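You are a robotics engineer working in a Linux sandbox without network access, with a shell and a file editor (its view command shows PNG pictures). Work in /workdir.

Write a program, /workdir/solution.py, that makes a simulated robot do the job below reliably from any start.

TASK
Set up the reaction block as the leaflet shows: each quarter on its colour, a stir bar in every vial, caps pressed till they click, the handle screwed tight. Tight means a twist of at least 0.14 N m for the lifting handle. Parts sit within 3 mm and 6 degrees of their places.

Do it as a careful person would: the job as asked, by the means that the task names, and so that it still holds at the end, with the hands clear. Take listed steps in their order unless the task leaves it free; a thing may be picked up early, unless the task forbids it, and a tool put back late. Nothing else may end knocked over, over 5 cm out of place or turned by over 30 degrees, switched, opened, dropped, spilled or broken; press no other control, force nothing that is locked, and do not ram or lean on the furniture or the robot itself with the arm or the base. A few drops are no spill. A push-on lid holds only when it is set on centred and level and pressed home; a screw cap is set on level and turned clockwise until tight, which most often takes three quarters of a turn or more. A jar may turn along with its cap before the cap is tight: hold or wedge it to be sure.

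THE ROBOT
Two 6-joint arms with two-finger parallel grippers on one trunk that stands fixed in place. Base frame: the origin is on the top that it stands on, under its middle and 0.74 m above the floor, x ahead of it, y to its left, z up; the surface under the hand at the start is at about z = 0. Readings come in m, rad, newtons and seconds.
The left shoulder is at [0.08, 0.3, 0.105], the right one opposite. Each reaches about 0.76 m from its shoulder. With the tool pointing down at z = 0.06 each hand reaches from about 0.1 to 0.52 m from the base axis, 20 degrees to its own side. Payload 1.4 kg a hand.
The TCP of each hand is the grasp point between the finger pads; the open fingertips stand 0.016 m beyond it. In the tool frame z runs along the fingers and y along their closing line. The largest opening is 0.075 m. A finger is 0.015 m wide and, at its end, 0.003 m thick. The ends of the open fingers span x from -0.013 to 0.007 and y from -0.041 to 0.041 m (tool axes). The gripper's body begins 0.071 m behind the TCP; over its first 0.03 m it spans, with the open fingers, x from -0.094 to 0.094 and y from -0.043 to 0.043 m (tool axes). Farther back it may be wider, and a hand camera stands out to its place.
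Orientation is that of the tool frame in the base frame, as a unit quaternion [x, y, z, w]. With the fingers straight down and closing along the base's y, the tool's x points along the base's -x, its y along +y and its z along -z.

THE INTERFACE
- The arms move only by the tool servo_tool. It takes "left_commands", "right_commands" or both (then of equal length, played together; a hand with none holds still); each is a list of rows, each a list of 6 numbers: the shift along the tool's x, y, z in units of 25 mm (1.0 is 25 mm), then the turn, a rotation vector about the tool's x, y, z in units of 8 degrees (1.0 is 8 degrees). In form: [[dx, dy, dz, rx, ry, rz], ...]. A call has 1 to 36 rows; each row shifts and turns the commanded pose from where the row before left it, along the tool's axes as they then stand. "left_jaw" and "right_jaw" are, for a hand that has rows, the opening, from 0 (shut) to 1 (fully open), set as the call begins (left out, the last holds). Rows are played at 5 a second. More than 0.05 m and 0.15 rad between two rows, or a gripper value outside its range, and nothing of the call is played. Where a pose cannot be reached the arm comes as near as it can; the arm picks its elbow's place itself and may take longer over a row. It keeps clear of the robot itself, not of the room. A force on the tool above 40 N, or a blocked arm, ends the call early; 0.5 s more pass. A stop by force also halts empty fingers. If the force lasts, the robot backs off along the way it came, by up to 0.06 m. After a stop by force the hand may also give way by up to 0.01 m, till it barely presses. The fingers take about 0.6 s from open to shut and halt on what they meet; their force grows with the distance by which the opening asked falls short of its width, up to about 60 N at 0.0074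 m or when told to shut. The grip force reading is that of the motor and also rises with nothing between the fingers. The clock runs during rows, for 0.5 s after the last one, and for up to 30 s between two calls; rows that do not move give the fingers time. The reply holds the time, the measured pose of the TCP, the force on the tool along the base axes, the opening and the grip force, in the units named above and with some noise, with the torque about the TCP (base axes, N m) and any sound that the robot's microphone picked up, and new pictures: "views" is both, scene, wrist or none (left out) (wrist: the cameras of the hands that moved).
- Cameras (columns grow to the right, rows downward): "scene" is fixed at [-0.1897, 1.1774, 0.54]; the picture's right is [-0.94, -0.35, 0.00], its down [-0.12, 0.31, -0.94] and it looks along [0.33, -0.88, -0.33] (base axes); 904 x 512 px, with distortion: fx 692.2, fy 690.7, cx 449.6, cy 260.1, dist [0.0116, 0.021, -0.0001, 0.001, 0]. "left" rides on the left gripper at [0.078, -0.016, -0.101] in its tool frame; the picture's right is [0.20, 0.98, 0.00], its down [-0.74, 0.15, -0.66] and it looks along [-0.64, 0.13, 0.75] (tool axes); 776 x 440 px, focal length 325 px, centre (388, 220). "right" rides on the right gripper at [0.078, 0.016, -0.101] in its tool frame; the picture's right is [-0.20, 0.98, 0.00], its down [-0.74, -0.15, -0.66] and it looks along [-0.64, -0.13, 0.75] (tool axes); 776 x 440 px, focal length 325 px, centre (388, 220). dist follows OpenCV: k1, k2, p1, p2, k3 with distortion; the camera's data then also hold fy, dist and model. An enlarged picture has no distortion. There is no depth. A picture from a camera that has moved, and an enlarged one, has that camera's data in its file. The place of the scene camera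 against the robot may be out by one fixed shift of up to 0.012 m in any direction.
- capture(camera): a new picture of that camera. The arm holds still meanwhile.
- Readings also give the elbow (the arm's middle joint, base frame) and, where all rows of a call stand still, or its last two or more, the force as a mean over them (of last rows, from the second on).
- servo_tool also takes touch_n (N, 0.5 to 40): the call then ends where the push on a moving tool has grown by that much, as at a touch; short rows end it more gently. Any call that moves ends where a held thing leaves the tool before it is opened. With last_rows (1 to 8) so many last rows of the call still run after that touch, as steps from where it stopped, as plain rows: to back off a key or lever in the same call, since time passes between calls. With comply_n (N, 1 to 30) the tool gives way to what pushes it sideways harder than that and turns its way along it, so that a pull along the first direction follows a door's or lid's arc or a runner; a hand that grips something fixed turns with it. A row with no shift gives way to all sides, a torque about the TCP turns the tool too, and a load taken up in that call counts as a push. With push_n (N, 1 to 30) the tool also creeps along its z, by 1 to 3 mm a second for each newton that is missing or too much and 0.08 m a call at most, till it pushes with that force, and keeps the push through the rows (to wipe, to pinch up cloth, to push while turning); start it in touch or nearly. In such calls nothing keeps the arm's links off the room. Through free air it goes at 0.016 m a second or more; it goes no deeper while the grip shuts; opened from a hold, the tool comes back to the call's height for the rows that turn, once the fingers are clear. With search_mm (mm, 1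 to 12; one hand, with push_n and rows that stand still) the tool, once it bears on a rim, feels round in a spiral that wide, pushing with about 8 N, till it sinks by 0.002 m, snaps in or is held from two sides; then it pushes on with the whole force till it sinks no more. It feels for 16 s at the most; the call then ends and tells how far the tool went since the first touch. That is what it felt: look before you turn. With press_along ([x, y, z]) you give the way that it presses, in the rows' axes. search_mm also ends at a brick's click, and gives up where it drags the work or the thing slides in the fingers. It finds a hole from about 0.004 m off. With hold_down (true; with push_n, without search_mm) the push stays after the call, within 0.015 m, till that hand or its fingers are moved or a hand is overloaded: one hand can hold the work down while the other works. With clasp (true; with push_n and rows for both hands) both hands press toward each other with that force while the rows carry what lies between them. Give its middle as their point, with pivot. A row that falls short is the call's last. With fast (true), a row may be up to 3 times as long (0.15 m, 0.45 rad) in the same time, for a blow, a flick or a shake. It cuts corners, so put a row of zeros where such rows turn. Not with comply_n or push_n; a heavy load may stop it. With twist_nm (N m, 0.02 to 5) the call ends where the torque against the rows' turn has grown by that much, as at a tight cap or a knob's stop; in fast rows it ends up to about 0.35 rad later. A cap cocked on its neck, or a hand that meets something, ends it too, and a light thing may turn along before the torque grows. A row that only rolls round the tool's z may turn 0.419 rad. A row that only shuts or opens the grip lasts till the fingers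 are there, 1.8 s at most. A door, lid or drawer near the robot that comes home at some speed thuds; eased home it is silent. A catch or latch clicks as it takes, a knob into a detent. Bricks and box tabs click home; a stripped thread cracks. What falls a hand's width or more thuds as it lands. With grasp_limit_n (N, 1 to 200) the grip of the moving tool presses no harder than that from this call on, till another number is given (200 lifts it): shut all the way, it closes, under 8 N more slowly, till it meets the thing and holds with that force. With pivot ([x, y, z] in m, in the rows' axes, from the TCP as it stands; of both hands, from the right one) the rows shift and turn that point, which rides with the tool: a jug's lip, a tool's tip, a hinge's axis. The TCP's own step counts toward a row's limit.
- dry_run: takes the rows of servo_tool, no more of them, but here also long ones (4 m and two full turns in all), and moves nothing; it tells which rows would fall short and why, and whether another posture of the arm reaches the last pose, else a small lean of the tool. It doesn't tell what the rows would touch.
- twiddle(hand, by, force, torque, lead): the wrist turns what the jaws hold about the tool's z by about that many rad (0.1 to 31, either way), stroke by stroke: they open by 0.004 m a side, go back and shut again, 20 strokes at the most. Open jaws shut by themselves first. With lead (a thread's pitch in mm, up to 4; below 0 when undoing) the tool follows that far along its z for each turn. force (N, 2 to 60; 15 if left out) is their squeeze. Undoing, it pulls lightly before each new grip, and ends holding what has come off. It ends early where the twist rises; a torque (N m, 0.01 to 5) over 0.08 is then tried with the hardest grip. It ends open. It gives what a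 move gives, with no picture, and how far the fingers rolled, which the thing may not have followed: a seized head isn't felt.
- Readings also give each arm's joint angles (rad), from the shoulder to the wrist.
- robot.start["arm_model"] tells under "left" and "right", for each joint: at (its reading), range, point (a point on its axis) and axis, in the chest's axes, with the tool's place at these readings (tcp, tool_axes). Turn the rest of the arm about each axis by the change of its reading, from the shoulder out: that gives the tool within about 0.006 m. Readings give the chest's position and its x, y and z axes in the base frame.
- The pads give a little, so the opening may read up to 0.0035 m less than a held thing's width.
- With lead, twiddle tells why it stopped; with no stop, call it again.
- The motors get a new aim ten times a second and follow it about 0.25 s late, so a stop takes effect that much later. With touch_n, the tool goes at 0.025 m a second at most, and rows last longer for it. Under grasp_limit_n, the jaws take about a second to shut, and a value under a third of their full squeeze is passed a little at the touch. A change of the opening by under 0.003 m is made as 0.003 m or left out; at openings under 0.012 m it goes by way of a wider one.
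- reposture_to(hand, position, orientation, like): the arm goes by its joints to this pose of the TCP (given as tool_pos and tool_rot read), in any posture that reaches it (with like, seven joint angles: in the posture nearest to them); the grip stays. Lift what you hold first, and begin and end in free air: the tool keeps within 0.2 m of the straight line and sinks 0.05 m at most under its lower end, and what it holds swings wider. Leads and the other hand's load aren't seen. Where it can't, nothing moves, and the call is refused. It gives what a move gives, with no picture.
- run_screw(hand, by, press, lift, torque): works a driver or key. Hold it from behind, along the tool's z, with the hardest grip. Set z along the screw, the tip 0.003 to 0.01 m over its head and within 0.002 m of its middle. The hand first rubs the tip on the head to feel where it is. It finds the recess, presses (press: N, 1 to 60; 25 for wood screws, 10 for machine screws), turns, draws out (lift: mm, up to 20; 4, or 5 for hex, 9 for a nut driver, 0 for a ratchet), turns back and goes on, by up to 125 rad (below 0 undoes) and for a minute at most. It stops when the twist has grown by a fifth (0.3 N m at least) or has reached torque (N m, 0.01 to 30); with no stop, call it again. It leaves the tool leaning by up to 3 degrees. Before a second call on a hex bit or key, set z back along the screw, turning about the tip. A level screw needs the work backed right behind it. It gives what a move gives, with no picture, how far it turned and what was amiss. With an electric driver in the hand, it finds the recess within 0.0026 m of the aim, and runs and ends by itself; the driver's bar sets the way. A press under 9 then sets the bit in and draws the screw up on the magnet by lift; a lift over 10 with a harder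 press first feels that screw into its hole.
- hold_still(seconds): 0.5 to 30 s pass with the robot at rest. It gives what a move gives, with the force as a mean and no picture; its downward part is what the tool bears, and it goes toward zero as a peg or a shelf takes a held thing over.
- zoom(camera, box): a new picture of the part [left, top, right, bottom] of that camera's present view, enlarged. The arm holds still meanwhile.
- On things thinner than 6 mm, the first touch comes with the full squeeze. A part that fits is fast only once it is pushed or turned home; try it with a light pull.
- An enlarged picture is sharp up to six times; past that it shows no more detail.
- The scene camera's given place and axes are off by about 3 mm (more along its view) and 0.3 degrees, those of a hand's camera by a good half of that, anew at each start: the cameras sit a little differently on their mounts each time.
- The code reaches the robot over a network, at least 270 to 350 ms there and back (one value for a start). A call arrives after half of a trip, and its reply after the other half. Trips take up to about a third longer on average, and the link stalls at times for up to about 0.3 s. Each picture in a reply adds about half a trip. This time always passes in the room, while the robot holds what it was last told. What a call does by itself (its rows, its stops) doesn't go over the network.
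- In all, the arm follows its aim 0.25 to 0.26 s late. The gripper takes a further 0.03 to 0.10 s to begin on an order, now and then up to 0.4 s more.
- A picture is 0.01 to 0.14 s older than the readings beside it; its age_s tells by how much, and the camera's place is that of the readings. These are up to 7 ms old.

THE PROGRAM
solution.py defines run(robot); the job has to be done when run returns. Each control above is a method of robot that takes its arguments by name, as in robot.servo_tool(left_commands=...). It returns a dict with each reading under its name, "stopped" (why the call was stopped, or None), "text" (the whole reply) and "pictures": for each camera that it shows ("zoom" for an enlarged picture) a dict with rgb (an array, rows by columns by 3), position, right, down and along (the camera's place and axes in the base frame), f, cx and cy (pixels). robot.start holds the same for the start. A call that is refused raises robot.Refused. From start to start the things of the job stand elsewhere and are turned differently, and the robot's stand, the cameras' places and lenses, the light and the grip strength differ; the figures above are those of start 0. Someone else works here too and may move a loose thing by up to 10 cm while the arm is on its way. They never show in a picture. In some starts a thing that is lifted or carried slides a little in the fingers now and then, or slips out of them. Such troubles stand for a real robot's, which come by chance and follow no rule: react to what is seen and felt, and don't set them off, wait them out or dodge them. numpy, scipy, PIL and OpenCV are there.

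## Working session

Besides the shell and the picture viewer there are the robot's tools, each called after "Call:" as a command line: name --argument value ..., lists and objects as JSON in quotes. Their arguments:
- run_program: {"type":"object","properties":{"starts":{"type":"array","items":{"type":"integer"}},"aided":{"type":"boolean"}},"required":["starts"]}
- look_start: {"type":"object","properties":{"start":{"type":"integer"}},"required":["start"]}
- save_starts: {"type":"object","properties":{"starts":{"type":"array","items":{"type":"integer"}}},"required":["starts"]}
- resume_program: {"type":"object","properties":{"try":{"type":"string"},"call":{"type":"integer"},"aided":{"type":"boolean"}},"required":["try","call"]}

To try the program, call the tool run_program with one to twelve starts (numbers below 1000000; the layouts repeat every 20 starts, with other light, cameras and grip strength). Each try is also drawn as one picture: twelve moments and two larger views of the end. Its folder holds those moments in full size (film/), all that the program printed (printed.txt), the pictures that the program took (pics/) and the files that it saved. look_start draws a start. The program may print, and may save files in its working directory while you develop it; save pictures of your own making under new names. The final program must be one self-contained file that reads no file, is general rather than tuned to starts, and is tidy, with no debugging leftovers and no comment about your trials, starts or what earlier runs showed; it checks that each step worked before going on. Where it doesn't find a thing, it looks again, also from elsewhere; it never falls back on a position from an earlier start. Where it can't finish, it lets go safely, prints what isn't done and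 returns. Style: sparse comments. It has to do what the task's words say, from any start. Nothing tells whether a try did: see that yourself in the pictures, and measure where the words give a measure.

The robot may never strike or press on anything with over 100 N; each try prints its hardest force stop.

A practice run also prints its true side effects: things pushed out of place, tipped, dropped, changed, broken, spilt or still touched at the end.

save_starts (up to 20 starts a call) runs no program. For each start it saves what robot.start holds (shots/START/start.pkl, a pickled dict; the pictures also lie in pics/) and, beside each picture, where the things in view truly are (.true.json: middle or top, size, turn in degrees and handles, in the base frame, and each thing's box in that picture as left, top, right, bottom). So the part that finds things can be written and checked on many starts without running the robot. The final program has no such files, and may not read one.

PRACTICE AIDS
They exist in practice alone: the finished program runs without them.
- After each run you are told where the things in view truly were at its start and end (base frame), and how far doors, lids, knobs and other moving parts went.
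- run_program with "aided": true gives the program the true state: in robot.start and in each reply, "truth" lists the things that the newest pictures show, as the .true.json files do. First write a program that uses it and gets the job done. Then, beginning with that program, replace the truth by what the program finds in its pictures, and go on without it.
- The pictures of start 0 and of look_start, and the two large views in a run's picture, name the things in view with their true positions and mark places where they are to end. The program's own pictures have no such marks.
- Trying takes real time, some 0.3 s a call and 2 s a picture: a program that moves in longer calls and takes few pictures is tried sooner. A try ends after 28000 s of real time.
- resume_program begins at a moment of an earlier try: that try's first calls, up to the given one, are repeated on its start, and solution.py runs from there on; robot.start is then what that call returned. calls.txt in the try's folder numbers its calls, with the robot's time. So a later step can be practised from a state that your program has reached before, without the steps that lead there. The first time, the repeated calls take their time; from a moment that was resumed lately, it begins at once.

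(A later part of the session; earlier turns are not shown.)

Call:
run_program --starts '[54,55,56,57,60,61,62,63,64,65,70,72]'

```text
start 54: the program ran to its end; ended at 1244 s after 596 calls; force stops 0; side effects: none; picture: runs/020_start54/film.png
truly, at the start (base frame, m): round stirrer middle [0.365, 0.026, 0.059], turned 83.0 degrees; insulating ring middle [0.442, 0.422, 0.019], turned 69.0 degrees; red quarter block middle [0.45, 0.2, 0.023], turned -90.0 degrees; glass vial middle [0.426, -0.122, 0.037], turned 176.0 degrees; yellow quarter block middle [0.274, 0.421, 0.023], turned -59.0 degrees; glass vial middle [0.33, -0.213, 0.037], turned 98.0 degrees; green quarter block middle [0.29, 0.19, 0.023], turned -90.0 degrees; glass vial middle [0.409, -0.34, 0.037], turned -22.0 degrees; blue quarter block middle [0.285, 0.285, 0.023], turned -90.0 degrees; glass vial middle [0.259, -0.419, 0.031], turned 83.0 degrees; temperature probe middle [0.364, 0.159, 0.056], turned -90.0 degrees; vial cap middle [0.371, -0.104, 0.012], turned -80.0 degrees; vial cap middle [0.504, -0.242, 0.011], turned 155.0 degrees; vial cap middle [0.383, -0.403, 0.009], turned -137.0 degrees; vial cap middle [0.387, -0.186, 0.012], turned -21.0 degrees; lifting handle middle [0.365, 0.23, 0.043], turned -90.0 degrees
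truly, at the end (base frame, m): round stirrer middle [0.365, 0.026, 0.059], turned 83.0 degrees; insulating ring middle [0.343, 0.029, 0.08], turned 3.0 degrees; red quarter block middle [0.316, 0.064, 0.089], turned 83.0 degrees; glass vial middle [0.321, 0.059, 0.108], turned 162.0 degrees; short stir bar middle [0.372, 0.055, 0.084], turned 133.0 degrees; yellow quarter block middle [0.308, 0.0, 0.089], turned 173.0 degrees; glass vial middle [0.373, 0.052, 0.108], turned 57.0 degrees; short stir bar middle [0.32, 0.007, 0.084], turned -75.0 degrees; green quarter block middle [0.371, -0.006, 0.089], turned -97.0 degrees; glass vial middle [0.314, 0.005, 0.108], turned 27.0 degrees; short stir bar middle [0.32, 0.058, 0.084], turned 87.0 degrees; blue quarter block middle [0.378, 0.056, 0.089], turned -7.0 degrees; glass vial middle [0.366, 0.0, 0.108], turned 131.0 degrees; short stir bar middle [0.368, -0.001, 0.084], turned -158.0 degrees; temperature probe middle [0.341, 0.08, 0.127], turned -103.0 degrees; vial cap middle [0.321, 0.059, 0.137], turned -132.0 degrees

start 55: the program ran to its end; ended at 1380 s after 626 calls; force stops 0; side effects: none; picture: runs/020_start55/film.png
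truly, at the start (base frame, m): round stirrer middle [0.198, 0.019, 0.059], turned -84.0 degrees; insulating ring middle [0.333, 0.361, 0.02], turned -81.0 degrees; red quarter block middle [0.357, 0.2, 0.023], turned -179.0 degrees; glass vial middle [0.442, -0.308, 0.013], turned -82.0 degrees; yellow quarter block middle [0.19, 0.454, 0.02], turned 33.0 degrees; glass vial middle [0.312, -0.187, 0.037], turned -8.0 degrees; short stir bar middle [0.185, -0.205, 0.018], turned -90.0 degrees; green quarter block middle [0.148, 0.177, 0.023], turned 126.0 degrees; glass vial middle [0.399, -0.238, 0.037], turned -128.0 degrees; short stir bar middle [0.185, -0.275, 0.018], turned -90.0 degrees; blue quarter block middle [0.185, 0.285, 0.023], turned -90.0 degrees; glass vial middle [0.396, -0.425, 0.031], turned -95.0 degrees; short stir bar middle [0.185, -0.345, 0.018], turned -90.0 degrees; temperature probe middle [0.264, 0.159, 0.056], turned -90.0 degrees; vial cap middle [0.27, -0.135, 0.012], turned -90.0 degrees; vial cap middle [0.288, -0.434, 0.006], turned -122.0 degrees
truly, at the end (base frame, m): round stirrer middle [0.254, 0.031, 0.059], turned -85.0 degrees; insulating ring middle [0.277, 0.034, 0.08], turned -144.0 degrees; red quarter block middle [0.31, 0.004, 0.089], turned -85.0 degrees; glass vial middle [0.253, 0.006, 0.108], turned -104.0 degrees; yellow quarter block middle [0.306, 0.067, 0.089], turned 5.0 degrees; glass vial middle [0.302, 0.061, 0.108], turned -58.0 degrees; green quarter block middle [0.243, 0.062, 0.089], turned 95.0 degrees; glass vial middle [0.248, 0.058, 0.108], turned -58.0 degrees; blue quarter block middle [0.248, 0.0, 0.089], turned -175.0 degrees; glass vial middle [0.304, 0.009, 0.108], turned -43.0 degrees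; short stir bar middle [0.305, 0.007, 0.084], turned -162.0 degrees; temperature probe middle [0.291, -0.017, 0.127], turned -98.0 degrees; vial cap middle [0.248, 0.058, 0.137], turned -69.0 degrees; vial cap middle [0.253, 0.006, 0.137], turned -40.0 degrees; vial cap middle [0.304, 0.009, 0.137], turned -60.0 degrees; vial cap middle [0.302, 0.061, 0.137], turned -61.0 degrees

start 56: the program ran to its end; ended at 1323 s after 605 calls; force stops 0; side effects: none; picture: runs/020_start56/film.png
truly, at the start (base frame, m): round stirrer middle [0.308, 0.114, 0.059], turned -88.0 degrees; insulating ring middle [0.493, 0.494, 0.018], turned 54.0 degrees; red quarter block middle [0.451, 0.326, 0.023], turned -44.0 degrees; short stir bar middle [0.285, -0.035, 0.018], turned -90.0 degrees; yellow quarter block middle [0.229, 0.492, 0.021], turned 138.0 degrees; glass vial middle [0.308, -0.325, 0.013], turned 6.0 degrees; short stir bar middle [0.285, -0.105, 0.018], turned -90.0 degrees; green quarter block middle [0.29, 0.29, 0.023], turned -90.0 degrees; glass vial middle [0.345, -0.095, 0.037], turned -178.0 degrees; short stir bar middle [0.285, -0.175, 0.018], turned -90.0 degrees; blue quarter block middle [0.285, 0.385, 0.023], turned -90.0 degrees; glass vial middle [0.449, -0.324, 0.031], turned -127.0 degrees; temperature probe middle [0.364, 0.259, 0.056], turned -90.0 degrees; vial cap middle [0.352, -0.007, 0.012], turned 159.0 degrees; vial cap middle [0.379, -0.3, 0.01], turned 6.0 degrees; vial cap middle [0.246, -0.126, 0.012], turned -3.0 degrees
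truly, at the end (base frame, m): round stirrer middle [0.308, 0.114, 0.059], turned -88.0 degrees; insulating ring middle [0.331, 0.115, 0.08], turned 5.0 degrees; red quarter block middle [0.364, 0.085, 0.089], turned -89.0 degrees; glass vial middle [0.305, 0.087, 0.108], turned 52.0 degrees; short stir bar middle [0.357, 0.141, 0.084], turned -172.0 degrees; yellow quarter block middle [0.361, 0.148, 0.089], turned 3.0 degrees; glass vial middle [0.359, 0.09, 0.108], turned 149.0 degrees; short stir bar middle [0.304, 0.14, 0.084], turned -129.0 degrees; green quarter block middle [0.298, 0.145, 0.089], turned 92.0 degrees; glass vial middle [0.357, 0.142, 0.108], turned 79.0 degrees; short stir bar middle [0.358, 0.087, 0.084], turned 9.0 degrees; blue quarter block middle [0.3, 0.082, 0.089], turned -178.0 degrees; glass vial middle [0.304, 0.14, 0.108], turned 159.0 degrees; short stir bar middle [0.309, 0.092, 0.084], turned -43.0 degrees; temperature probe middle [0.343, 0.063, 0.127], turned -85.0 degrees; vial cap middle [0.304, 0.14, 0.137], turned 35.0 degrees

start 57: the program ran to its end; ended at 1425 s after 649 calls; force stops 0; side effects: none; picture: runs/020_start57/film.png
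truly, at the start (base frame, m): round stirrer middle [0.284, 0.011, 0.059], turned -88.0 degrees; insulating ring middle [0.415, 0.409, 0.019], turned -51.0 degrees; red quarter block middle [0.402, 0.245, 0.023], turned 127.0 degrees; glass vial middle [0.431, -0.118, 0.037], turned 121.0 degrees; short stir bar middle [0.235, -0.135, 0.018], turned -90.0 degrees; yellow quarter block middle [0.203, 0.407, 0.023], turned 149.0 degrees; glass vial middle [0.401, -0.166, 0.037], turned 98.0 degrees; short stir bar middle [0.235, -0.205, 0.018], turned -90.0 degrees; green quarter block middle [0.24, 0.19, 0.023], turned -90.0 degrees; glass vial middle [0.372, -0.212, 0.037], turned 118.0 degrees; short stir bar middle [0.235, -0.275, 0.018], turned -90.0 degrees; blue quarter block middle [0.235, 0.285, 0.023], turned -90.0 degrees; glass vial middle [0.364, -0.431, 0.013], turned -12.0 degrees; short stir bar middle [0.235, -0.345, 0.018], turned -90.0 degrees; temperature probe middle [0.314, 0.159, 0.056], turned -90.0 degrees; vial cap middle [0.293, -0.136, 0.012], turned -65.0 degrees
truly, at the end (base frame, m): round stirrer middle [0.352, 0.025, 0.059], turned -90.0 degrees; insulating ring middle [0.374, 0.025, 0.08], turned -122.0 degrees; red quarter block middle [0.405, -0.006, 0.089], turned -90.0 degrees; glass vial middle [0.348, 0.051, 0.108], turned 104.0 degrees; short stir bar middle [0.402, 0.049, 0.084], turned 15.0 degrees; yellow quarter block middle [0.406, 0.057, 0.089], turned 1.0 degrees; glass vial middle [0.401, 0.051, 0.108], turned 51.0 degrees; short stir bar middle [0.345, -0.004, 0.084], turned -42.0 degrees; green quarter block middle [0.342, 0.056, 0.089], turned 91.0 degrees; glass vial middle [0.4, -0.001, 0.108], turned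 121.0 degrees; short stir bar middle [0.4, -0.001, 0.084], turned -162.0 degrees; blue quarter block middle [0.343, -0.006, 0.089], turned -180.0 degrees; glass vial middle [0.349, -0.001, 0.108], turned 136.0 degrees; short stir bar middle [0.348, 0.052, 0.084], turned 91.0 degrees; temperature probe middle [0.385, -0.027, 0.127], turned -107.0 degrees; vial cap middle [0.401, 0.051, 0.137], turned -161.0 degrees

start 60: the program ran to its end; ended at 1333 s after 618 calls; force stops 0; side effects: none; picture: runs/020_start60/film.png
truly, at the start (base frame, m): round stirrer middle [0.219, 0.023, 0.059], turned -89.0 degrees; insulating ring middle [0.378, 0.38, 0.019], turned 174.0 degrees; red quarter block middle [0.366, 0.207, 0.023], turned -11.0 degrees; glass vial middle [0.391, -0.124, 0.037], turned -117.0 degrees; short stir bar middle [0.185, -0.135, 0.018], turned -90.0 degrees; yellow quarter block middle [0.186, 0.416, 0.023], turned -96.0 degrees; glass vial middle [0.199, -0.431, 0.031], turned -9.0 degrees; short stir bar middle [0.185, -0.205, 0.018], turned -90.0 degrees; glass vial middle [0.291, -0.43, 0.031], turned 143.0 degrees; short stir bar middle [0.185, -0.275, 0.018], turned -90.0 degrees; blue quarter block middle [0.243, 0.304, 0.023], turned -95.0 degrees; glass vial middle [0.232, -0.351, 0.037], turned -89.0 degrees; short stir bar middle [0.185, -0.345, 0.018], turned -90.0 degrees; vial cap middle [0.224, -0.166, 0.012], turned 123.0 degrees; vial cap middle [0.135, -0.245, 0.011], turned -152.0 degrees; vial cap middle [0.297, -0.257, 0.012], turned -103.0 degrees
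truly, at the end (base frame, m): round stirrer middle [0.219, 0.023, 0.059], turned -89.0 degrees; insulating ring middle [0.241, 0.024, 0.08], turned 106.0 degrees; red quarter block middle [0.273, -0.008, 0.089], turned -89.0 degrees; glass vial middle [0.267, 0.051, 0.108], turned 128.0 degrees; short stir bar middle [0.266, 0.05, 0.084], turned 165.0 degrees; yellow quarter block middle [0.272, 0.056, 0.089], turned 1.0 degrees; glass vial middle [0.215, 0.049, 0.108], turned -41.0 degrees; short stir bar middle [0.215, -0.005, 0.084], turned 95.0 degrees; green quarter block middle [0.21, 0.055, 0.089], turned 91.0 degrees; glass vial middle [0.216, -0.004, 0.108], turned -142.0 degrees; short stir bar middle [0.214, 0.048, 0.084], turned 95.0 degrees; blue quarter block middle [0.211, -0.009, 0.089], turned -179.0 degrees; glass vial middle [0.268, -0.003, 0.108], turned -25.0 degrees; short stir bar middle [0.268, -0.002, 0.084], turned -160.0 degrees; temperature probe middle [0.251, -0.028, 0.127], turned -84.0 degrees; vial cap middle [0.267, 0.051, 0.137], turned 174.0 degrees

start 61: the program ran to its end; ended at 1298 s after 604 calls; force stops 0; side effects: none; picture: runs/020_start61/film.png
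truly, at the start (base frame, m): round stirrer middle [0.326, 0.12, 0.059], turned -90.0 degrees; insulating ring middle [0.418, 0.448, 0.02], turned -90.0 degrees; red quarter block middle [0.46, 0.307, 0.023], turned 116.0 degrees; glass vial middle [0.419, -0.029, 0.037], turned -57.0 degrees; short stir bar middle [0.285, -0.035, 0.018], turned -90.0 degrees; yellow quarter block middle [0.252, 0.521, 0.023], turned 159.0 degrees; glass vial middle [0.245, -0.225, 0.037], turned 119.0 degrees; short stir bar middle [0.285, -0.105, 0.018], turned -90.0 degrees; green quarter block middle [0.225, 0.25, 0.021], turned -170.0 degrees; glass vial middle [0.199, -0.128, 0.013], turned -86.0 degrees; short stir bar middle [0.285, -0.175, 0.018], turned -90.0 degrees; blue quarter block middle [0.251, 0.374, 0.023], turned 15.0 degrees; glass vial middle [0.489, -0.195, 0.037], turned 44.0 degrees; short stir bar middle [0.285, -0.245, 0.018], turned -90.0 degrees; temperature probe middle [0.364, 0.26, 0.056], turned -90.0 degrees; vial cap middle [0.348, -0.001, 0.012], turned 7.0 degrees
truly, at the end (base frame, m): round stirrer middle [0.326, 0.12, 0.059], turned -90.0 degrees; insulating ring middle [0.348, 0.12, 0.08], turned -140.0 degrees; red quarter block middle [0.379, 0.088, 0.089], turned -90.0 degrees; glass vial middle [0.374, 0.145, 0.108], turned -163.0 degrees; short stir bar middle [0.375, 0.093, 0.084], turned -116.0 degrees; yellow quarter block middle [0.379, 0.151, 0.089], turned 0.0 degrees; glass vial middle [0.322, 0.148, 0.108], turned 149.0 degrees; short stir bar middle [0.375, 0.146, 0.084], turned -174.0 degrees; green quarter block middle [0.317, 0.152, 0.089], turned 89.0 degrees; glass vial middle [0.322, 0.095, 0.108], turned 50.0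 degrees; short stir bar middle [0.322, 0.147, 0.084], turned 178.0 degrees; blue quarter block middle [0.317, 0.089, 0.089], turned 180.0 degrees; glass vial middle [0.374, 0.093, 0.108], turned -137.0 degrees; short stir bar middle [0.321, 0.096, 0.084], turned -43.0 degrees; temperature probe middle [0.357, 0.069, 0.127], turned -86.0 degrees; vial cap middle [0.374, 0.145, 0.137], turned -119.0 degrees

start 62: the program ran to its end; ended at 1348 s after 618 calls; force stops 0; side effects: none; picture: runs/020_start62/film.png
truly, at the start (base frame, m): round stirrer middle [0.316, 0.126, 0.059], turned -95.0 degrees; insulating ring middle [0.472, 0.501, 0.019], turned 93.0 degrees; red quarter block middle [0.44, 0.31, 0.023], turned -59.0 degrees; glass vial middle [0.496, -0.034, 0.037], turned 28.0 degrees; short stir bar middle [0.285, -0.035, 0.018], turned -90.0 degrees; yellow quarter block middle [0.247, 0.504, 0.023], turned 71.0 degrees; glass vial middle [0.397, -0.249, 0.037], turned 140.0 degrees; short stir bar middle [0.285, -0.105, 0.018], turned -90.0 degrees; glass vial middle [0.365, -0.329, 0.031], turned 0.0 degrees; short stir bar middle [0.285, -0.175, 0.018], turned -90.0 degrees; blue quarter block middle [0.285, 0.385, 0.023], turned -90.0 degrees; glass vial middle [0.479, -0.324, 0.031], turned 72.0 degrees; short stir bar middle [0.285, -0.245, 0.018], turned -90.0 degrees; temperature probe middle [0.364, 0.259, 0.056], turned -90.0 degrees; vial cap middle [0.357, -0.002, 0.012], turned -107.0 degrees; vial cap middle [0.323, -0.059, 0.012], turned -26.0 degrees
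truly, at the end (base frame, m): round stirrer middle [0.316, 0.126, 0.059], turned -95.0 degrees; insulating ring middle [0.338, 0.124, 0.08], turned 28.0 degrees; red quarter block middle [0.367, 0.09, 0.089], turned -95.0 degrees; glass vial middle [0.367, 0.149, 0.108], turned -84.0 degrees; short stir bar middle [0.367, 0.15, 0.084], turned -175.0 degrees; yellow quarter block middle [0.372, 0.153, 0.089], turned -5.0 degrees; glass vial middle [0.315, 0.153, 0.108], turned 172.0 degrees; short stir bar middle [0.316, 0.153, 0.084], turned 176.0 degrees; green quarter block middle [0.31, 0.158, 0.089], turned 84.0 degrees; glass vial middle [0.362, 0.095, 0.108], turned 33.0 degrees; blue quarter block middle [0.304, 0.095, 0.089], turned 175.0 degrees; glass vial middle [0.309, 0.1, 0.108], turned 114.0 degrees; short stir bar middle [0.31, 0.1, 0.084], turned -50.0 degrees; temperature probe middle [0.344, 0.07, 0.127], turned -87.0 degrees; vial cap middle [0.367, 0.149, 0.137], turned 105.0 degrees; vial cap middle [0.315, 0.153, 0.137], turned -24.0 degrees

start 63: the program ran to its end; ended at 1452 s after 633 calls; force stops 0; side effects: none; picture: runs/020_start63/film.png
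truly, at the start (base frame, m): round stirrer middle [0.267, 0.069, 0.059], turned -91.0 degrees; insulating ring middle [0.38, 0.422, 0.02], turned -23.0 degrees; red quarter block middle [0.4, 0.25, 0.023], turned -90.0 degrees; glass vial middle [0.144, -0.072, 0.013], turned 95.0 degrees; yellow quarter block middle [0.235, 0.43, 0.023], turned -90.0 degrees; glass vial middle [0.281, -0.324, 0.037], turned 167.0 degrees; green quarter block middle [0.24, 0.24, 0.023], turned -90.0 degrees; glass vial middle [0.429, -0.375, 0.013], turned 1.0 degrees; short stir bar middle [0.233, -0.219, 0.018], turned -91.0 degrees; blue quarter block middle [0.235, 0.335, 0.023], turned -90.0 degrees; glass vial middle [0.307, -0.138, 0.037], turned 18.0 degrees; short stir bar middle [0.231, -0.289, 0.018], turned -91.0 degrees; temperature probe middle [0.314, 0.209, 0.056], turned -90.0 degrees; vial cap middle [0.267, -0.275, 0.012], turned 78.0 degrees; vial cap middle [0.433, -0.199, 0.012], turned -128.0 degrees; vial cap middle [0.215, -0.341, 0.01], turned -133.0 degrees
truly, at the end (base frame, m): round stirrer middle [0.267, 0.069, 0.059], turned -91.0 degrees; insulating ring middle [0.289, 0.068, 0.08], turned -92.0 degrees; red quarter block middle [0.321, 0.037, 0.089], turned -92.0 degrees; glass vial middle [0.317, 0.042, 0.108], turned -60.0 degrees; short stir bar middle [0.315, 0.094, 0.084], turned -176.0 degrees; yellow quarter block middle [0.322, 0.1, 0.089], turned -1.0 degrees; glass vial middle [0.264, 0.095, 0.108], turned 96.0 degrees; short stir bar middle [0.264, 0.097, 0.084], turned -131.0 degrees; green quarter block middle [0.258, 0.1, 0.089], turned 90.0 degrees; glass vial middle [0.264, 0.044, 0.108], turned 178.0 degrees; short stir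 bar middle [0.262, 0.044, 0.084], turned 58.0 degrees; blue quarter block middle [0.259, 0.038, 0.089], turned 179.0 degrees; glass vial middle [0.317, 0.095, 0.108], turned -84.0 degrees; short stir bar middle [0.317, 0.042, 0.084], turned -163.0 degrees; temperature probe middle [0.298, 0.016, 0.127], turned -75.0 degrees; vial cap middle [0.317, 0.095, 0.137], turned -75.0 degrees

start 64: the program ran to its end; ended at 1443 s after 667 calls; force stops 0; side effects: none; picture: runs/020_start64/film.png
truly, at the start (base frame, m): round stirrer middle [0.329, 0.02, 0.059], turned -90.0 degrees; insulating ring middle [0.428, 0.385, 0.02], turned -85.0 degrees; red quarter block middle [0.471, 0.212, 0.023], turned 9.0 degrees; glass vial middle [0.55, -0.282, 0.013], turned 83.0 degrees; short stir bar middle [0.285, -0.135, 0.018], turned -90.0 degrees; glass vial middle [0.387, -0.346, 0.037], turned 53.0 degrees; short stir bar middle [0.285, -0.205, 0.018], turned -90.0 degrees; green quarter block middle [0.247, 0.168, 0.023], turned -82.0 degrees; glass vial middle [0.481, -0.324, 0.037], turned -95.0 degrees; short stir bar middle [0.285, -0.275, 0.018], turned -90.0 degrees; blue quarter block middle [0.282, 0.326, 0.023], turned -50.0 degrees; glass vial middle [0.499, -0.416, 0.031], turned -143.0 degrees; short stir bar middle [0.285, -0.345, 0.018], turned -90.0 degrees; temperature probe middle [0.373, 0.156, 0.056], turned -90.0 degrees; vial cap middle [0.353, -0.112, 0.012], turned 140.0 degrees; vial cap middle [0.415, -0.24, 0.012], turned -148.0 degrees
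truly, at the end (base frame, m): round stirrer middle [0.329, 0.02, 0.059], turned -90.0 degrees; insulating ring middle [0.351, 0.02, 0.08], turned -133.0 degrees; red quarter block middle [0.383, -0.011, 0.089], turned -90.0 degrees; glass vial middle [0.324, -0.006, 0.108], turned 107.0 degrees; short stir bar middle [0.376, 0.046, 0.084], turned 13.0 degrees; yellow quarter block middle [0.383, 0.051, 0.089], turned -1.0 degrees; glass vial middle [0.326, 0.046, 0.108], turned -19.0 degrees; short stir bar middle [0.378, -0.011, 0.084], turned 2.0 degrees; green quarter block middle [0.32, 0.051, 0.089], turned 90.0 degrees; glass vial middle [0.378, 0.046, 0.108], turned -51.0 degrees; short stir bar middle [0.325, -0.005, 0.084], turned -45.0 degrees; blue quarter block middle [0.32, -0.011, 0.089], turned 180.0 degrees; glass vial middle [0.377, -0.005, 0.108], turned 34.0 degrees; short stir bar middle [0.33, 0.045, 0.084], turned 52.0 degrees; temperature probe middle [0.362, -0.031, 0.127], turned -94.0 degrees; vial cap middle [0.378, 0.046, 0.137], turned 36.0 degrees

start 65: the program ran to its end; ended at 1330 s after 646 calls; force stops 0; side effects: none; picture: runs/020_start65/film.png
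truly, at the start (base frame, m): round stirrer middle [0.326, 0.02, 0.059], turned -90.0 degrees; insulating ring middle [0.492, 0.364, 0.02], turned 111.0 degrees; red quarter block middle [0.448, 0.209, 0.023], turned -89.0 degrees; glass vial middle [0.541, -0.236, 0.013], turned 99.0 degrees; yellow quarter block middle [0.249, 0.412, 0.023], turned -168.0 degrees; glass vial middle [0.341, -0.275, 0.037], turned -146.0 degrees; short stir bar middle [0.285, -0.205, 0.018], turned -90.0 degrees; green quarter block middle [0.246, 0.185, 0.023], turned -137.0 degrees; glass vial middle [0.386, -0.432, 0.031], turned -1.0 degrees; short stir bar middle [0.285, -0.275, 0.018], turned -90.0 degrees; blue quarter block middle [0.256, 0.308, 0.023], turned 34.0 degrees; glass vial middle [0.253, -0.288, 0.037], turned 102.0 degrees; temperature probe middle [0.363, 0.167, 0.056], turned -89.0 degrees; vial cap middle [0.245, -0.2, 0.012], turned 96.0 degrees; vial cap middle [0.246, -0.386, 0.01], turned 68.0 degrees; vial cap middle [0.355, -0.38, 0.012], turned -76.0 degrees
truly, at the end (base frame, m): round stirrer middle [0.325, 0.02, 0.059], turned -90.0 degrees; insulating ring middle [0.347, 0.02, 0.08], turned 63.0 degrees; red quarter block middle [0.38, -0.012, 0.089], turned -90.0 degrees; glass vial middle [0.322, -0.006, 0.108], turned 69.0 degrees; short stir bar middle [0.375, 0.047, 0.084], turned 172.0 degrees; yellow quarter block middle [0.379, 0.051, 0.089], turned 0.0 degrees; glass vial middle [0.321, 0.046, 0.108], turned -129.0 degrees; short stir bar middle [0.318, 0.047, 0.084], turned -93.0 degrees; green quarter block middle [0.316, 0.051, 0.089], turned 90.0 degrees; glass vial middle [0.375, -0.006, 0.108], turned 37.0 degrees; short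 stir bar middle [0.379, -0.003, 0.084], turned 124.0 degrees; blue quarter block middle [0.317, -0.011, 0.089], turned -180.0 degrees; glass vial middle [0.374, 0.046, 0.108], turned 93.0 degrees; short stir bar middle [0.322, -0.003, 0.084], turned 108.0 degrees; temperature probe middle [0.358, -0.033, 0.127], turned -102.0 degrees; vial cap middle [0.322, -0.006, 0.137], turned 38.0 degrees

start 70: the program ran to its end; ended at 1422 s after 652 calls; force stops 0; side effects: none; picture: runs/020_start70/film.png
truly, at the start (base frame, m): round stirrer middle [0.316, 0.174, 0.059], turned -88.0 degrees; insulating ring middle [0.422, 0.523, 0.02], turned 77.0 degrees; red quarter block middle [0.45, 0.35, 0.023], turned -90.0 degrees; glass vial middle [0.549, -0.11, 0.013], turned 93.0 degrees; yellow quarter block middle [0.251, 0.556, 0.023], turned 35.0 degrees; glass vial middle [0.41, -0.272, 0.031], turned 76.0 degrees; green quarter block middle [0.29, 0.34, 0.023], turned -90.0 degrees; glass vial middle [0.197, -0.208, 0.013], turned 86.0 degrees; short stir bar middle [0.285, -0.125, 0.018], turned -90.0 degrees; blue quarter block middle [0.285, 0.435, 0.023], turned -90.0 degrees; glass vial middle [0.477, -0.014, 0.037], turned 31.0 degrees; temperature probe middle [0.364, 0.309, 0.056], turned -90.0 degrees; vial cap middle [0.411, -0.138, 0.012], turned 178.0 degrees; vial cap middle [0.292, -0.277, 0.006], turned -84.0 degrees; lifting handle middle [0.365, 0.38, 0.043], turned -90.0 degrees; red hose middle [0.43, -0.338, 0.01]
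truly, at the end (base frame, m): round stirrer middle [0.316, 0.174, 0.059], turned -88.0 degrees; insulating ring middle [0.338, 0.175, 0.08], turned 20.0 degrees; red quarter block middle [0.37, 0.144, 0.089], turned -88.0 degrees; glass vial middle [0.313, 0.149, 0.108], turned 154.0 degrees; yellow quarter block middle [0.369, 0.207, 0.089], turned 2.0 degrees; glass vial middle [0.312, 0.199, 0.108], turned 163.0 degrees; green quarter block middle [0.306, 0.205, 0.089], turned 91.0 degrees; glass vial middle [0.365, 0.15, 0.108], turned 87.0 degrees; blue quarter block middle [0.308, 0.143, 0.089], turned -178.0 degrees; glass vial middle [0.364, 0.201, 0.108], turned -66.0 degrees; short stir bar middle [0.364, 0.148, 0.084], turned -5.0 degrees; temperature probe middle [0.35, 0.122, 0.127], turned -94.0 degrees; vial cap middle [0.364, 0.201, 0.137], turned -27.0 degrees; vial cap middle [0.365, 0.15, 0.137], turned 32.0 degrees; vial cap middle [0.312, 0.199, 0.137], turned 165.0 degrees; vial cap middle [0.313, 0.149, 0.137], turned -29.0 degrees

start 72: the program ran to its end; ended at 1329 s after 615 calls; force stops 0; side effects: none; picture: runs/020_start72/film.png
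truly, at the start (base frame, m): round stirrer middle [0.334, 0.069, 0.059], turned -96.0 degrees; insulating ring middle [0.456, 0.433, 0.02], turned -53.0 degrees; red quarter block middle [0.45, 0.25, 0.023], turned -90.0 degrees; glass vial middle [0.414, -0.09, 0.037], turned -114.0 degrees; yellow quarter block middle [0.27, 0.48, 0.023], turned 109.0 degrees; glass vial middle [0.542, -0.25, 0.013], turned 96.0 degrees; green quarter block middle [0.29, 0.24, 0.023], turned -90.0 degrees; glass vial middle [0.384, -0.381, 0.031], turned 143.0 degrees; blue quarter block middle [0.285, 0.335, 0.023], turned -90.0 degrees; glass vial middle [0.444, -0.263, 0.037], turned -171.0 degrees; temperature probe middle [0.364, 0.209, 0.056], turned -90.0 degrees; vial cap middle [0.322, -0.072, 0.012], turned 169.0 degrees; vial cap middle [0.481, -0.181, 0.012], turned 134.0 degrees; vial cap middle [0.439, -0.353, 0.009], turned -105.0 degrees; vial cap middle [0.248, -0.363, 0.006], turned 153.0 degrees; lifting handle middle [0.379, 0.251, 0.043], turned 114.0 degrees
truly, at the end (base frame, m): round stirrer middle [0.266, 0.085, 0.059], turned -96.0 degrees; insulating ring middle [0.288, 0.082, 0.08], turned -118.0 degrees; red quarter block middle [0.317, 0.049, 0.089], turned -96.0 degrees; glass vial middle [0.317, 0.106, 0.108], turned -97.0 degrees; short stir bar middle [0.265, 0.111, 0.084], turned -136.0 degrees; yellow quarter block middle [0.323, 0.111, 0.089], turned -5.0 degrees; glass vial middle [0.259, 0.059, 0.108], turned 165.0 degrees; short stir bar middle [0.317, 0.104, 0.084], turned 173.0 degrees; green quarter block middle [0.26, 0.117, 0.089], turned 84.0 degrees; glass vial middle [0.265, 0.111, 0.108], turned 73.0 degrees; short stir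 bar middle [0.258, 0.059, 0.084], turned -50.0 degrees; blue quarter block middle [0.253, 0.055, 0.089], turned 174.0 degrees; glass vial middle [0.313, 0.054, 0.108], turned 8.0 degrees; short stir bar middle [0.313, 0.056, 0.084], turned -164.0 degrees; temperature probe middle [0.293, 0.033, 0.127], turned -80.0 degrees; vial cap middle [0.317, 0.106, 0.137], turned 48.0 degrees
```

```bash
cd /workdir; cat /tmp/pa.txt; cp -r src old/src_020; grep -E "TROUBLE|LOST|STOPPED|Hopeless:" runs/020*/log.txt | grep -v "torque grew" | sed 's#runs/020_start##;s#/log.txt:# #' | cut -c1-150; tail -qn1 runs/020*/log.txt | tr '\n' ' '; cat runs/020_start54/printed.txt; df -h . | tail -1
```

```text
 0 |ri l1.8 |qu l1.1 l2.6 l1.8 l4.2l |ha l0.5 |vi l1.7 r1.4 r0.9 r1.1 |ba l2.0 r1.5 r1.4 r1.1 |ca l1.0 r2.2 r2.4 r3.3 |pr r0.7 t56
 2 |ri l1.8 |qu l1.1 l1.7 l1.8 l1.7 |ha l0.5 |vi l2.1 l1.7 r1.8 r0.9 |ba l1.3 l1.2 r2.2 r1.2 |ca l1.8 l1.5 l1.0 r1.5 |pr l0.5 t58
 4 |ri l1.8 |qu l3.0 l2.7 l1.9 l4.1l |ha l0.6 |vi r2.8 r1.5 r1.4 r5.7l |ba l1.5 r2.1 r1.0 r2.0 |ca l3.0 r3.2 r2.9 r1.0 |pr r0.9 t127
 6 |ri l1.8 |qu l0.9 l1.9 l4.2l l1.8 |ha l0.7 |vi l2.3 l1.2 r1.4 r0.9 |ba l1.6 l1.2 r2.1 r1.2 |ca l2.8 l1.9 r3.1 r1.1 |pr l0.9 t120
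 8 |ri l1.8 |qu l1.3 l1.7 l1.9 l1.7 |ha l0.5 |vi l2.4 l1.2 r1.7 r0.9 |ba l1.4 l1.2 r2.4 r1.1 |ca l2.5 r3.2 l2.0 r1.3 |pr l0.8 t46
10 |ri l1.8 |qu l0.8 l1.7 l1.9 l1.7 |ha l0.5 |vi l2.3 r3.0l r4.0 r5.7l |ba l1.9 l1.2 l2.1 r1.3 |ca l2.9 l2.3 l2.2 r2.1 |pr l0.7 t78
12 |ri l1.8 |qu l1.0 l1.7 l1.8 l1.8 |ha l0.7 |vi l2.4 r2.2 r1.4 r5.5l |ba l1.6 l1.2 r2.0 r1.1 |ca l3.0 r3.2l r2.9 r1.2 |pr l0.8 t72
14 |ri l1.8 |qu l1.1 l1.5 l4.1l l1.8 |ha l0.6 |vi l2.3 l1.2 r0.9 r1.0 |ba l1.5 r1.1 r1.4 r1.5 |ca r3.0 l2.4 r2.4 r1.7 |pr l0.5 t51
16 |ri l1.9 |qu l1.2 l1.7 l1.8 l1.7 |ha l0.5 |vi l1.6 r2.0 r3.5 r7.2r |ba l1.8 l1.2 r2.2 r1.1 |ca l2.6 l2.7 l2.8 r1.4 |pr l0.8 t77
18 |ri l1.9 |qu l1.1 l1.3 l1.9 l1.7 |ha l0.5 |vi l1.8 l1.2 r2.3 r1.1 |ba l1.9 l1.2 l2.1 r1.3 |ca l2.8 r3.7 r3.2l r2.3 |pr l0.6 t54
19 |ri l1.8 |qu l1.2 r1.0 l1.9 l4.0l |ha l0.7 |vi r1.7 l1.4 r0.9 r6.7r |ba r2.0 r1.3 r1.1 r0.9 |ca r1.7 r1.8 r1.7 r3.9 |pr r0.6 t83
54 [547 1161 cpu119] TROUBLE a part had shifted
60 [115 254 cpu27] TROUBLE the part slid in the fingers
60 [530 1162 cpu119] STOPPED out of reach: row 4 (row 4: the arm would meet the robot's body; short by 0.005 m and 0.017 rad)
60 [532 1164 cpu119] STOPPED out of reach: row 1 (row 1: the arm would meet the robot's body; short by 0.01 m and 0.035 rad)
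60 [533 1165 cpu119] STOPPED out of reach: row 1 (row 1: the arm would meet the robot's body; short by 0.011 m and 0.035 rad)
60 [534 1166 cpu119] STOPPED out of reach: row 1 (row 1: the arm would meet the robot's body; short by 0.011 m and 0.035 rad)
60 [535 1167 cpu119] STOPPED out of reach: row 1 (row 1: the arm would meet the robot's body; short by 0.004 m and 0.017 rad)
60 [536 1168 cpu119] STOPPED out of reach: row 1 (row 1: the arm would meet the robot's body; short by 0.01 m and 0.017 rad)
60 [538 1170 cpu119] STOPPED out of reach: row 1 (row 1: the arm would meet the robot's body; short by 0.011 m and 0.052 rad)
60 [538 1170 cpu119] TROUBLE the grip failed
60 [546 1201 cpu133] STOPPED out of reach: row 1 (row 1: the arm would meet the robot's body; short by 0.006 m and 0.017 rad)
60 [548 1203 cpu133] TROUBLE the grip failed
60 [556 1237 cpu149] STOPPED out of reach: row 4 (row 4: the arm would meet the robot's body; short by 0.008 m and 0.0 rad)
60 [566 1254 cpu150] TROUBLE a part had shifted
61 [276 664 cpu50] TROUBLE the part slid in the fingers
61 [276 664 cpu50] TROUBLE the place is out of reach with this grip
62 [531 1198 cpu113] TROUBLE the grip failed
62 [536 1205 cpu114] TROUBLE a part was not where it had been
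64 [288 703 cpu48] TROUBLE the place is out of reach with this grip
65 [467 1006 cpu103] TROUBLE the grip failed
70 [336 822 cpu99] STOPPED stopped in row 8 (right hand): the held thing left the tool; the commanded pose is now the measured one
70 [336 822 cpu99] LOST Vial [438.224 -23.587  74.391]
70 [571 1283 cpu159] TROUBLE a part had shifted
[596 1244 cpu124] DONE [626 1380 cpu141] DONE [605 1323 cpu148] DONE [649 1425 cpu115] DONE [618 1333 cpu156] DONE [604 1298 cpu129] DONE [618 1348 cpu123] DONE [633 1452 cpu162] DONE [667 1442 cpu141] DONE [646 1329 cpu133] DONE [652 1422 cpu169] DONE [615 1329 cpu141] DONE /dev/vda        252G   15G   67G  18% /
```

View /workdir/runs/020_start63/film.png

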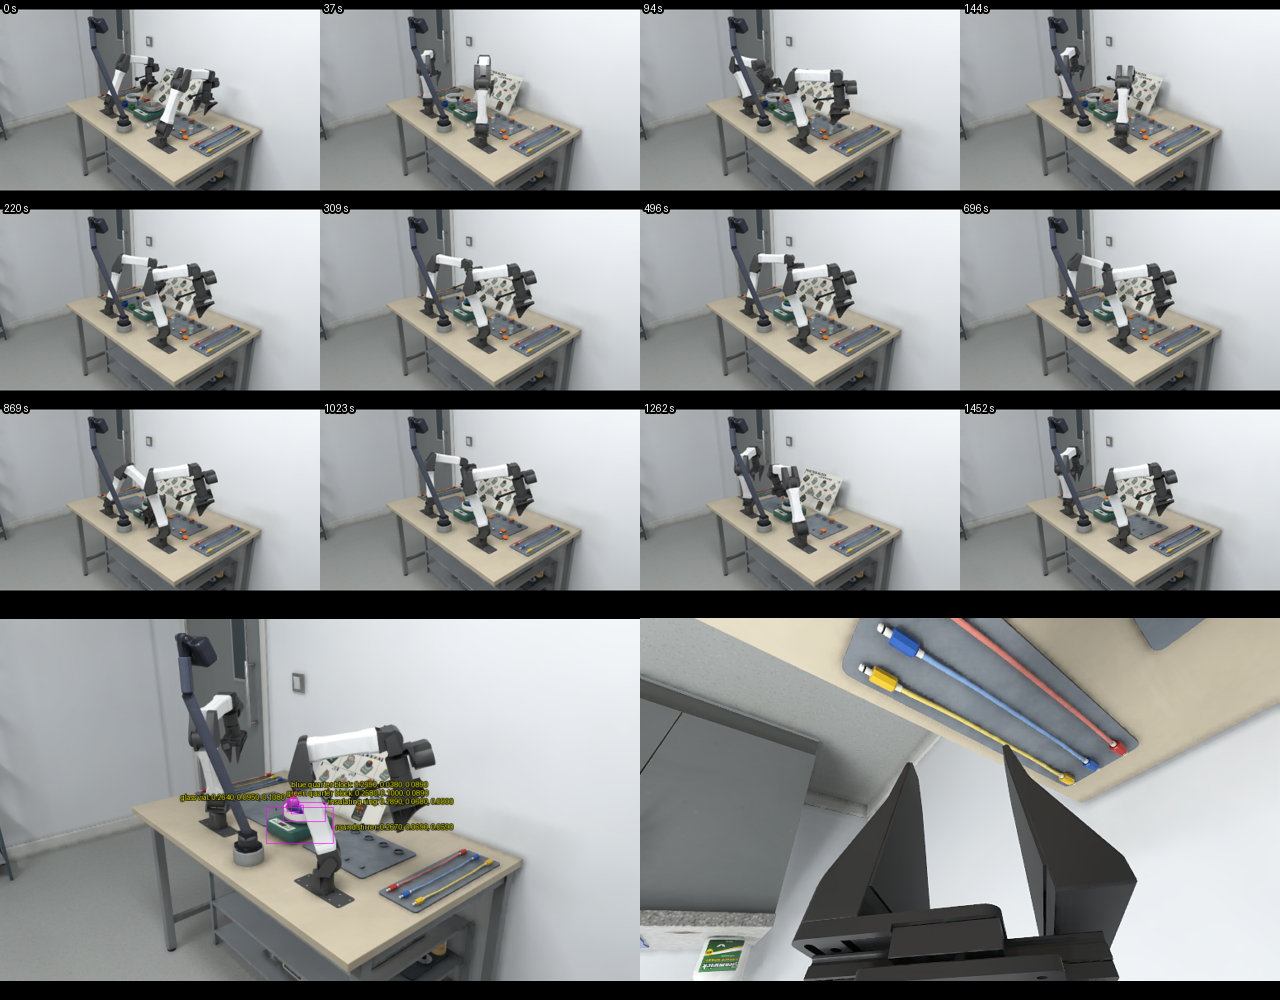

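```bash
cd /workdir; for f in runs/01[5-8]_*/log.txt runs/020_*/log.txt; do grep -A4 "LOST" $f | grep -E "LOST|seek" | sed "s#^#${f:5:12} #" | cut -c1-150; done | tail -60
```

```text
015_start0/l [64 188 cpu29] LOST Ring [388.76  377.225  51.202]
015_start0/l [69 194 cpu29] seek 0 None ([0.373, 0.376, 0.019], 4)
015_start0/l [71 198 cpu35] seek 1 (array([0.384, 0.375, 0.018]), np.float64(4.359619729563575), np.float64(0.98)) ([0.373, 0.376, 0.019], 4)
015_start1/l [179 374 cpu43] LOST Quarter [336.986 360.539 125.404]
015_start1/l [184 380 cpu43] seek 0 None ([0.317, 0.385, 0.041], 90)
015_start1/l [186 384 cpu54] seek 1 (array([0.329, 0.383, 0.033]), np.float64(92.20053107438748), np.float64(0.54)) ([0.317, 0.385, 0.041], 90)
016_start21/ [134 284 cpu30] LOST Quarter [325.011 468.997  77.803]
016_start21/ [139 292 cpu30] seek 0 None None
016_start21/ [141 294 cpu38] seek 1 (array([0.286, 0.5  , 0.019]), np.float64(1.1988050957628467), np.float64(0.83)) None
016_start21/ [150 317 cpu38] LOST Quarter [345.31  423.654  88.136]
016_start21/ [155 324 cpu39] seek 0 None None
016_start21/ [157 328 cpu46] seek 1 (array([0.324, 0.449, 0.019]), np.float64(0.44815844694338636), np.float64(0.88)) None
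016_start23/ [351 830 cpu74] LOST Vial [113.173 -23.819  52.565]
016_start23/ [356 838 cpu74] seek 0 None None
016_start23/ [358 841 cpu74] seek 1 None None
016_start23/ [360 847 cpu74] seek 2 None None
016_start32/ [159 318 cpu30] LOST Quarter [338.357 258.976 130.778]
016_start32/ [164 324 cpu31] seek 0 None None
016_start32/ [166 328 cpu37] seek 1 (array([0.352, 0.243, 0.023]), np.float64(0.4367979548029093), np.float64(0.88)) None
017_start28/ [64 174 cpu20] LOST Ring [417.723 514.8    43.705]
017_start28/ [69 181 cpu20] seek 0 None None
017_start28/ [71 184 cpu23] seek 1 (array([0.414, 0.511, 0.018]), np.float64(0.9749176047184567), np.float64(0.97)) None
017_start28/ [449 1012 cpu67] LOST Bar [306.704 -57.296 115.925]
017_start28/ [454 1020 cpu68] seek 0 (array([ 0.259, -0.032,  0.014]), np.float64(0.3572695530038429), np.float64(0.72)) None
017_start28/ [459 1028 cpu68] seek 0 None None
017_start31/ [141 290 cpu27] LOST Quarter [279.592 430.722  61.056]
017_start31/ [146 297 cpu28] seek 0 None None
017_start31/ [148 301 cpu35] seek 1 (array([0.273, 0.428, 0.025]), np.float64(1.36137971846535), np.float64(0.9)) None
017_start40/ [119 264 cpu22] LOST Quarter [199.681 193.024  59.978]
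018_start50/ [164 336 cpu32] LOST Quarter [287.601 433.21   57.244]
018_start50/ [169 343 cpu32] seek 0 None None
018_start50/ [171 346 cpu41] seek 1 (array([0.29 , 0.416, 0.02 ]), np.float64(0.9708851519686394), np.float64(0.9)) None
020_start70/ [336 822 cpu99] LOST Vial [438.224 -23.587  74.391]
020_start70/ [341 828 cpu100] seek 0 (array([ 0.477, -0.044,  0.021]), np.float64(100.54150865398915), np.float64(0.82)) None
```

```bash
cd /workdir; awk -F'[][ ]' '$2>=521 && $2<=570' runs/020_start60/log.txt | cut -c1-150 | grep -v STOPPED | head -60; echo; awk -F'[][ ]' '$2>=520 && $2<=545' runs/020_start62/log.txt | cut -c1-150 | head -30
```

```text
[521 1144 cpu115] press 10 [-0.732 -0.828 -0.702] [-0.149  0.028  0.196] [-0.2  -0.5   8.4  -0.03 -0.04 -0.02] 0.0325
[522 1145 cpu115] press 13 [-0.059 -0.977 -1.373] [-0.355 -0.071  0.121] [-2.8  -2.7   9.8   0.    0.01  0.04] 0.0325
[523 1147 cpu115] press 16 [-0.138 -0.796 -1.596] [-0.599  0.158 -0.055] [ 0.   -0.5  15.1   0.04 -0.06  0.07] 0.0325
[524 1148 cpu115] HEARD snap
[524 1148 cpu115] press 20 [-0.876 -0.945 -3.616] [-0.738  0.45  -0.11 ] [-1.   -0.8  19.   -0.01 -0.1   0.03] 0.0325
[527 1153 cpu118] PLAN Cap orange 3.2962 right [ 143.838 -248.316    9.484] tilt 15.0  [227.489  -4.462 131.56 ]
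[529 1160 cpu119] inspect Cap 0.9018 [ 0.487  2.262  0.839  5.056 19.197  0.081] TR [nan nan nan] tilt -1/17
[531 1162 cpu119] inspect Cap 0.9299 [ 0.035  0.049  0.243 -1.071  3.129  0.324] TR [nan nan nan] tilt -1/17
[536 1168 cpu119] at grasp [ 4.365  3.201 45.111] [ 4.365  3.201 45.111] [-0.6   1.4   1.7  -0.03 -0.09  0.  ]
[538 1170 cpu119] TROUBLE the grip failed
[538 1170 cpu132] PLAN Cap orange 9.6958 left [ 144.487 -246.028   10.606] tilt 45.0 relay [ 104.    -114.447    4.16 ]
[541 1193 cpu133] inspect Cap 0.9001 [-5.461 -1.471  0.091  4.109  4.029  0.08 ] TR [nan nan nan] tilt -1/16
[543 1196 cpu133] inspect Cap 0.8781 [ 0.496  0.222  0.052 -4.307 -0.566 18.231] TR [nan nan nan] tilt -1/16
[546 1201 cpu133] at grasp [ 6.023  9.314 17.825] [ 6.023  9.314 17.825] [ 0.    1.9   1.2   0.03  0.03 -0.05]
[548 1203 cpu133] TROUBLE the grip failed
[548 1203 cpu148] PLAN Cap orange 10.9995 right [ 139.543 -247.307   10.755] tilt 37.5 relay [ 105.553 -116.       4.16 ]
[551 1229 cpu149] inspect Cap 0.8153 [ 3.489  1.143 -0.211 -4.176 -8.505  0.191] TR [nan nan nan] tilt -1/17
[554 1234 cpu149] at grasp [-0.753 -0.807  1.027] [-0.753 -0.807  1.027] [ 0.3  -1.4   5.   -0.2  -0.13  0.12]
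[555 1236 cpu149] gap 0.0325 0.0338
[558 1240 cpu149] in hand 0.9235 46 TR [nan nan nan] tilt -1/16
[561 1245 cpu149] put down 0.003 [0.653 1.615 3.713] [ 0.1   1.    2.4  -0.06  0.   -0.01]
[564 1250 cpu150] PLAN Cap orange 1.1116 right [ 106.074 -116.       5.8  ] tilt 22.5  [227.489  -4.462 131.56 ]
[566 1254 cpu150] inspect Cap 0.8701 [  -6.389    3.766    2.467   19.967   -0.485 3141.454] TR [nan nan nan] tilt -1/1
[566 1254 cpu150] TROUBLE a part had shifted
[566 1254 cpu151] PLAN Cap orange 1.1048 right [  99.761 -112.236    8.267] tilt 22.5  [227.489  -4.462 131.56 ]
[568 1257 cpu151] inspect Cap 0.8701 [ 0.105  0.436  0.353  2.154 -0.835 -0.004] TR [nan nan nan] tilt -1/1
[570 1261 cpu151] at grasp [ 0.076 -1.189 -0.973] [ 0.076 -1.189 -0.973] [-1.4   2.9   3.9  -0.04  0.05 -0.04]

[522 1179 cpu112] PLAN Cap orange 2.2459 left [405.368 -54.541   8.6  ] tilt 22.5  [350.618 103.027 129.049]
[524 1184 cpu112] inspect Cap 0.8138 [-1.676 -1.79  -0.978 -2.406 11.407  0.027] TR [nan nan nan] tilt -1/1
[526 1188 cpu113] inspect Cap 0.8149 [-0.237 -0.333  1.163 -1.25   1.556  0.1  ] TR [nan nan nan] tilt -1/1
[528 1192 cpu113] at grasp [-0.01   1.516  0.049] [-0.01   1.516  0.049] [-0.1   0.8   1.9   0.05  0.    0.02]
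[529 1194 cpu113] gap 0.0 0.0338
[531 1198 cpu113] TROUBLE the grip failed
[531 1198 cpu114] PLAN Cap orange 2.5791 left [403.532 -56.642   4.784] tilt 22.5  [350.618 103.027 129.049]
[533 1201 cpu114] inspect Cap 0.0 [  0.103  -0.004  -0.001  -0.624 -17.162  -0.157] TR [nan nan nan] tilt -1/0
[536 1205 cpu114] seek 0 (array([ 0.321, -0.028,  0.007]), np.float64(0.6752475619029464), np.float64(0.88)) None
[536 1205 cpu114] TROUBLE a part was not where it had been
[536 1205 cpu116] PLAN Cap orange 1.3956 left [321.135 -27.655   6.678] tilt 15.0  [350.618 103.027 129.049]
[538 1209 cpu116] inspect Cap 0.8518 [ -0.897   0.119   3.81  -14.222   6.862   0.19 ] TR [nan nan nan] tilt -1/1
[540 1212 cpu116] inspect Cap 0.8084 [-0.163 -0.056  0.441 -0.514  3.844  0.092] TR [nan nan nan] tilt -1/1
[542 1216 cpu117] at grasp [ 1.029 -0.032  1.965] [ 1.029 -0.032  1.965] [-0.1   0.5   2.4   0.12  0.04  0.02]
[543 1218 cpu117] gap 0.0328 0.0338
```

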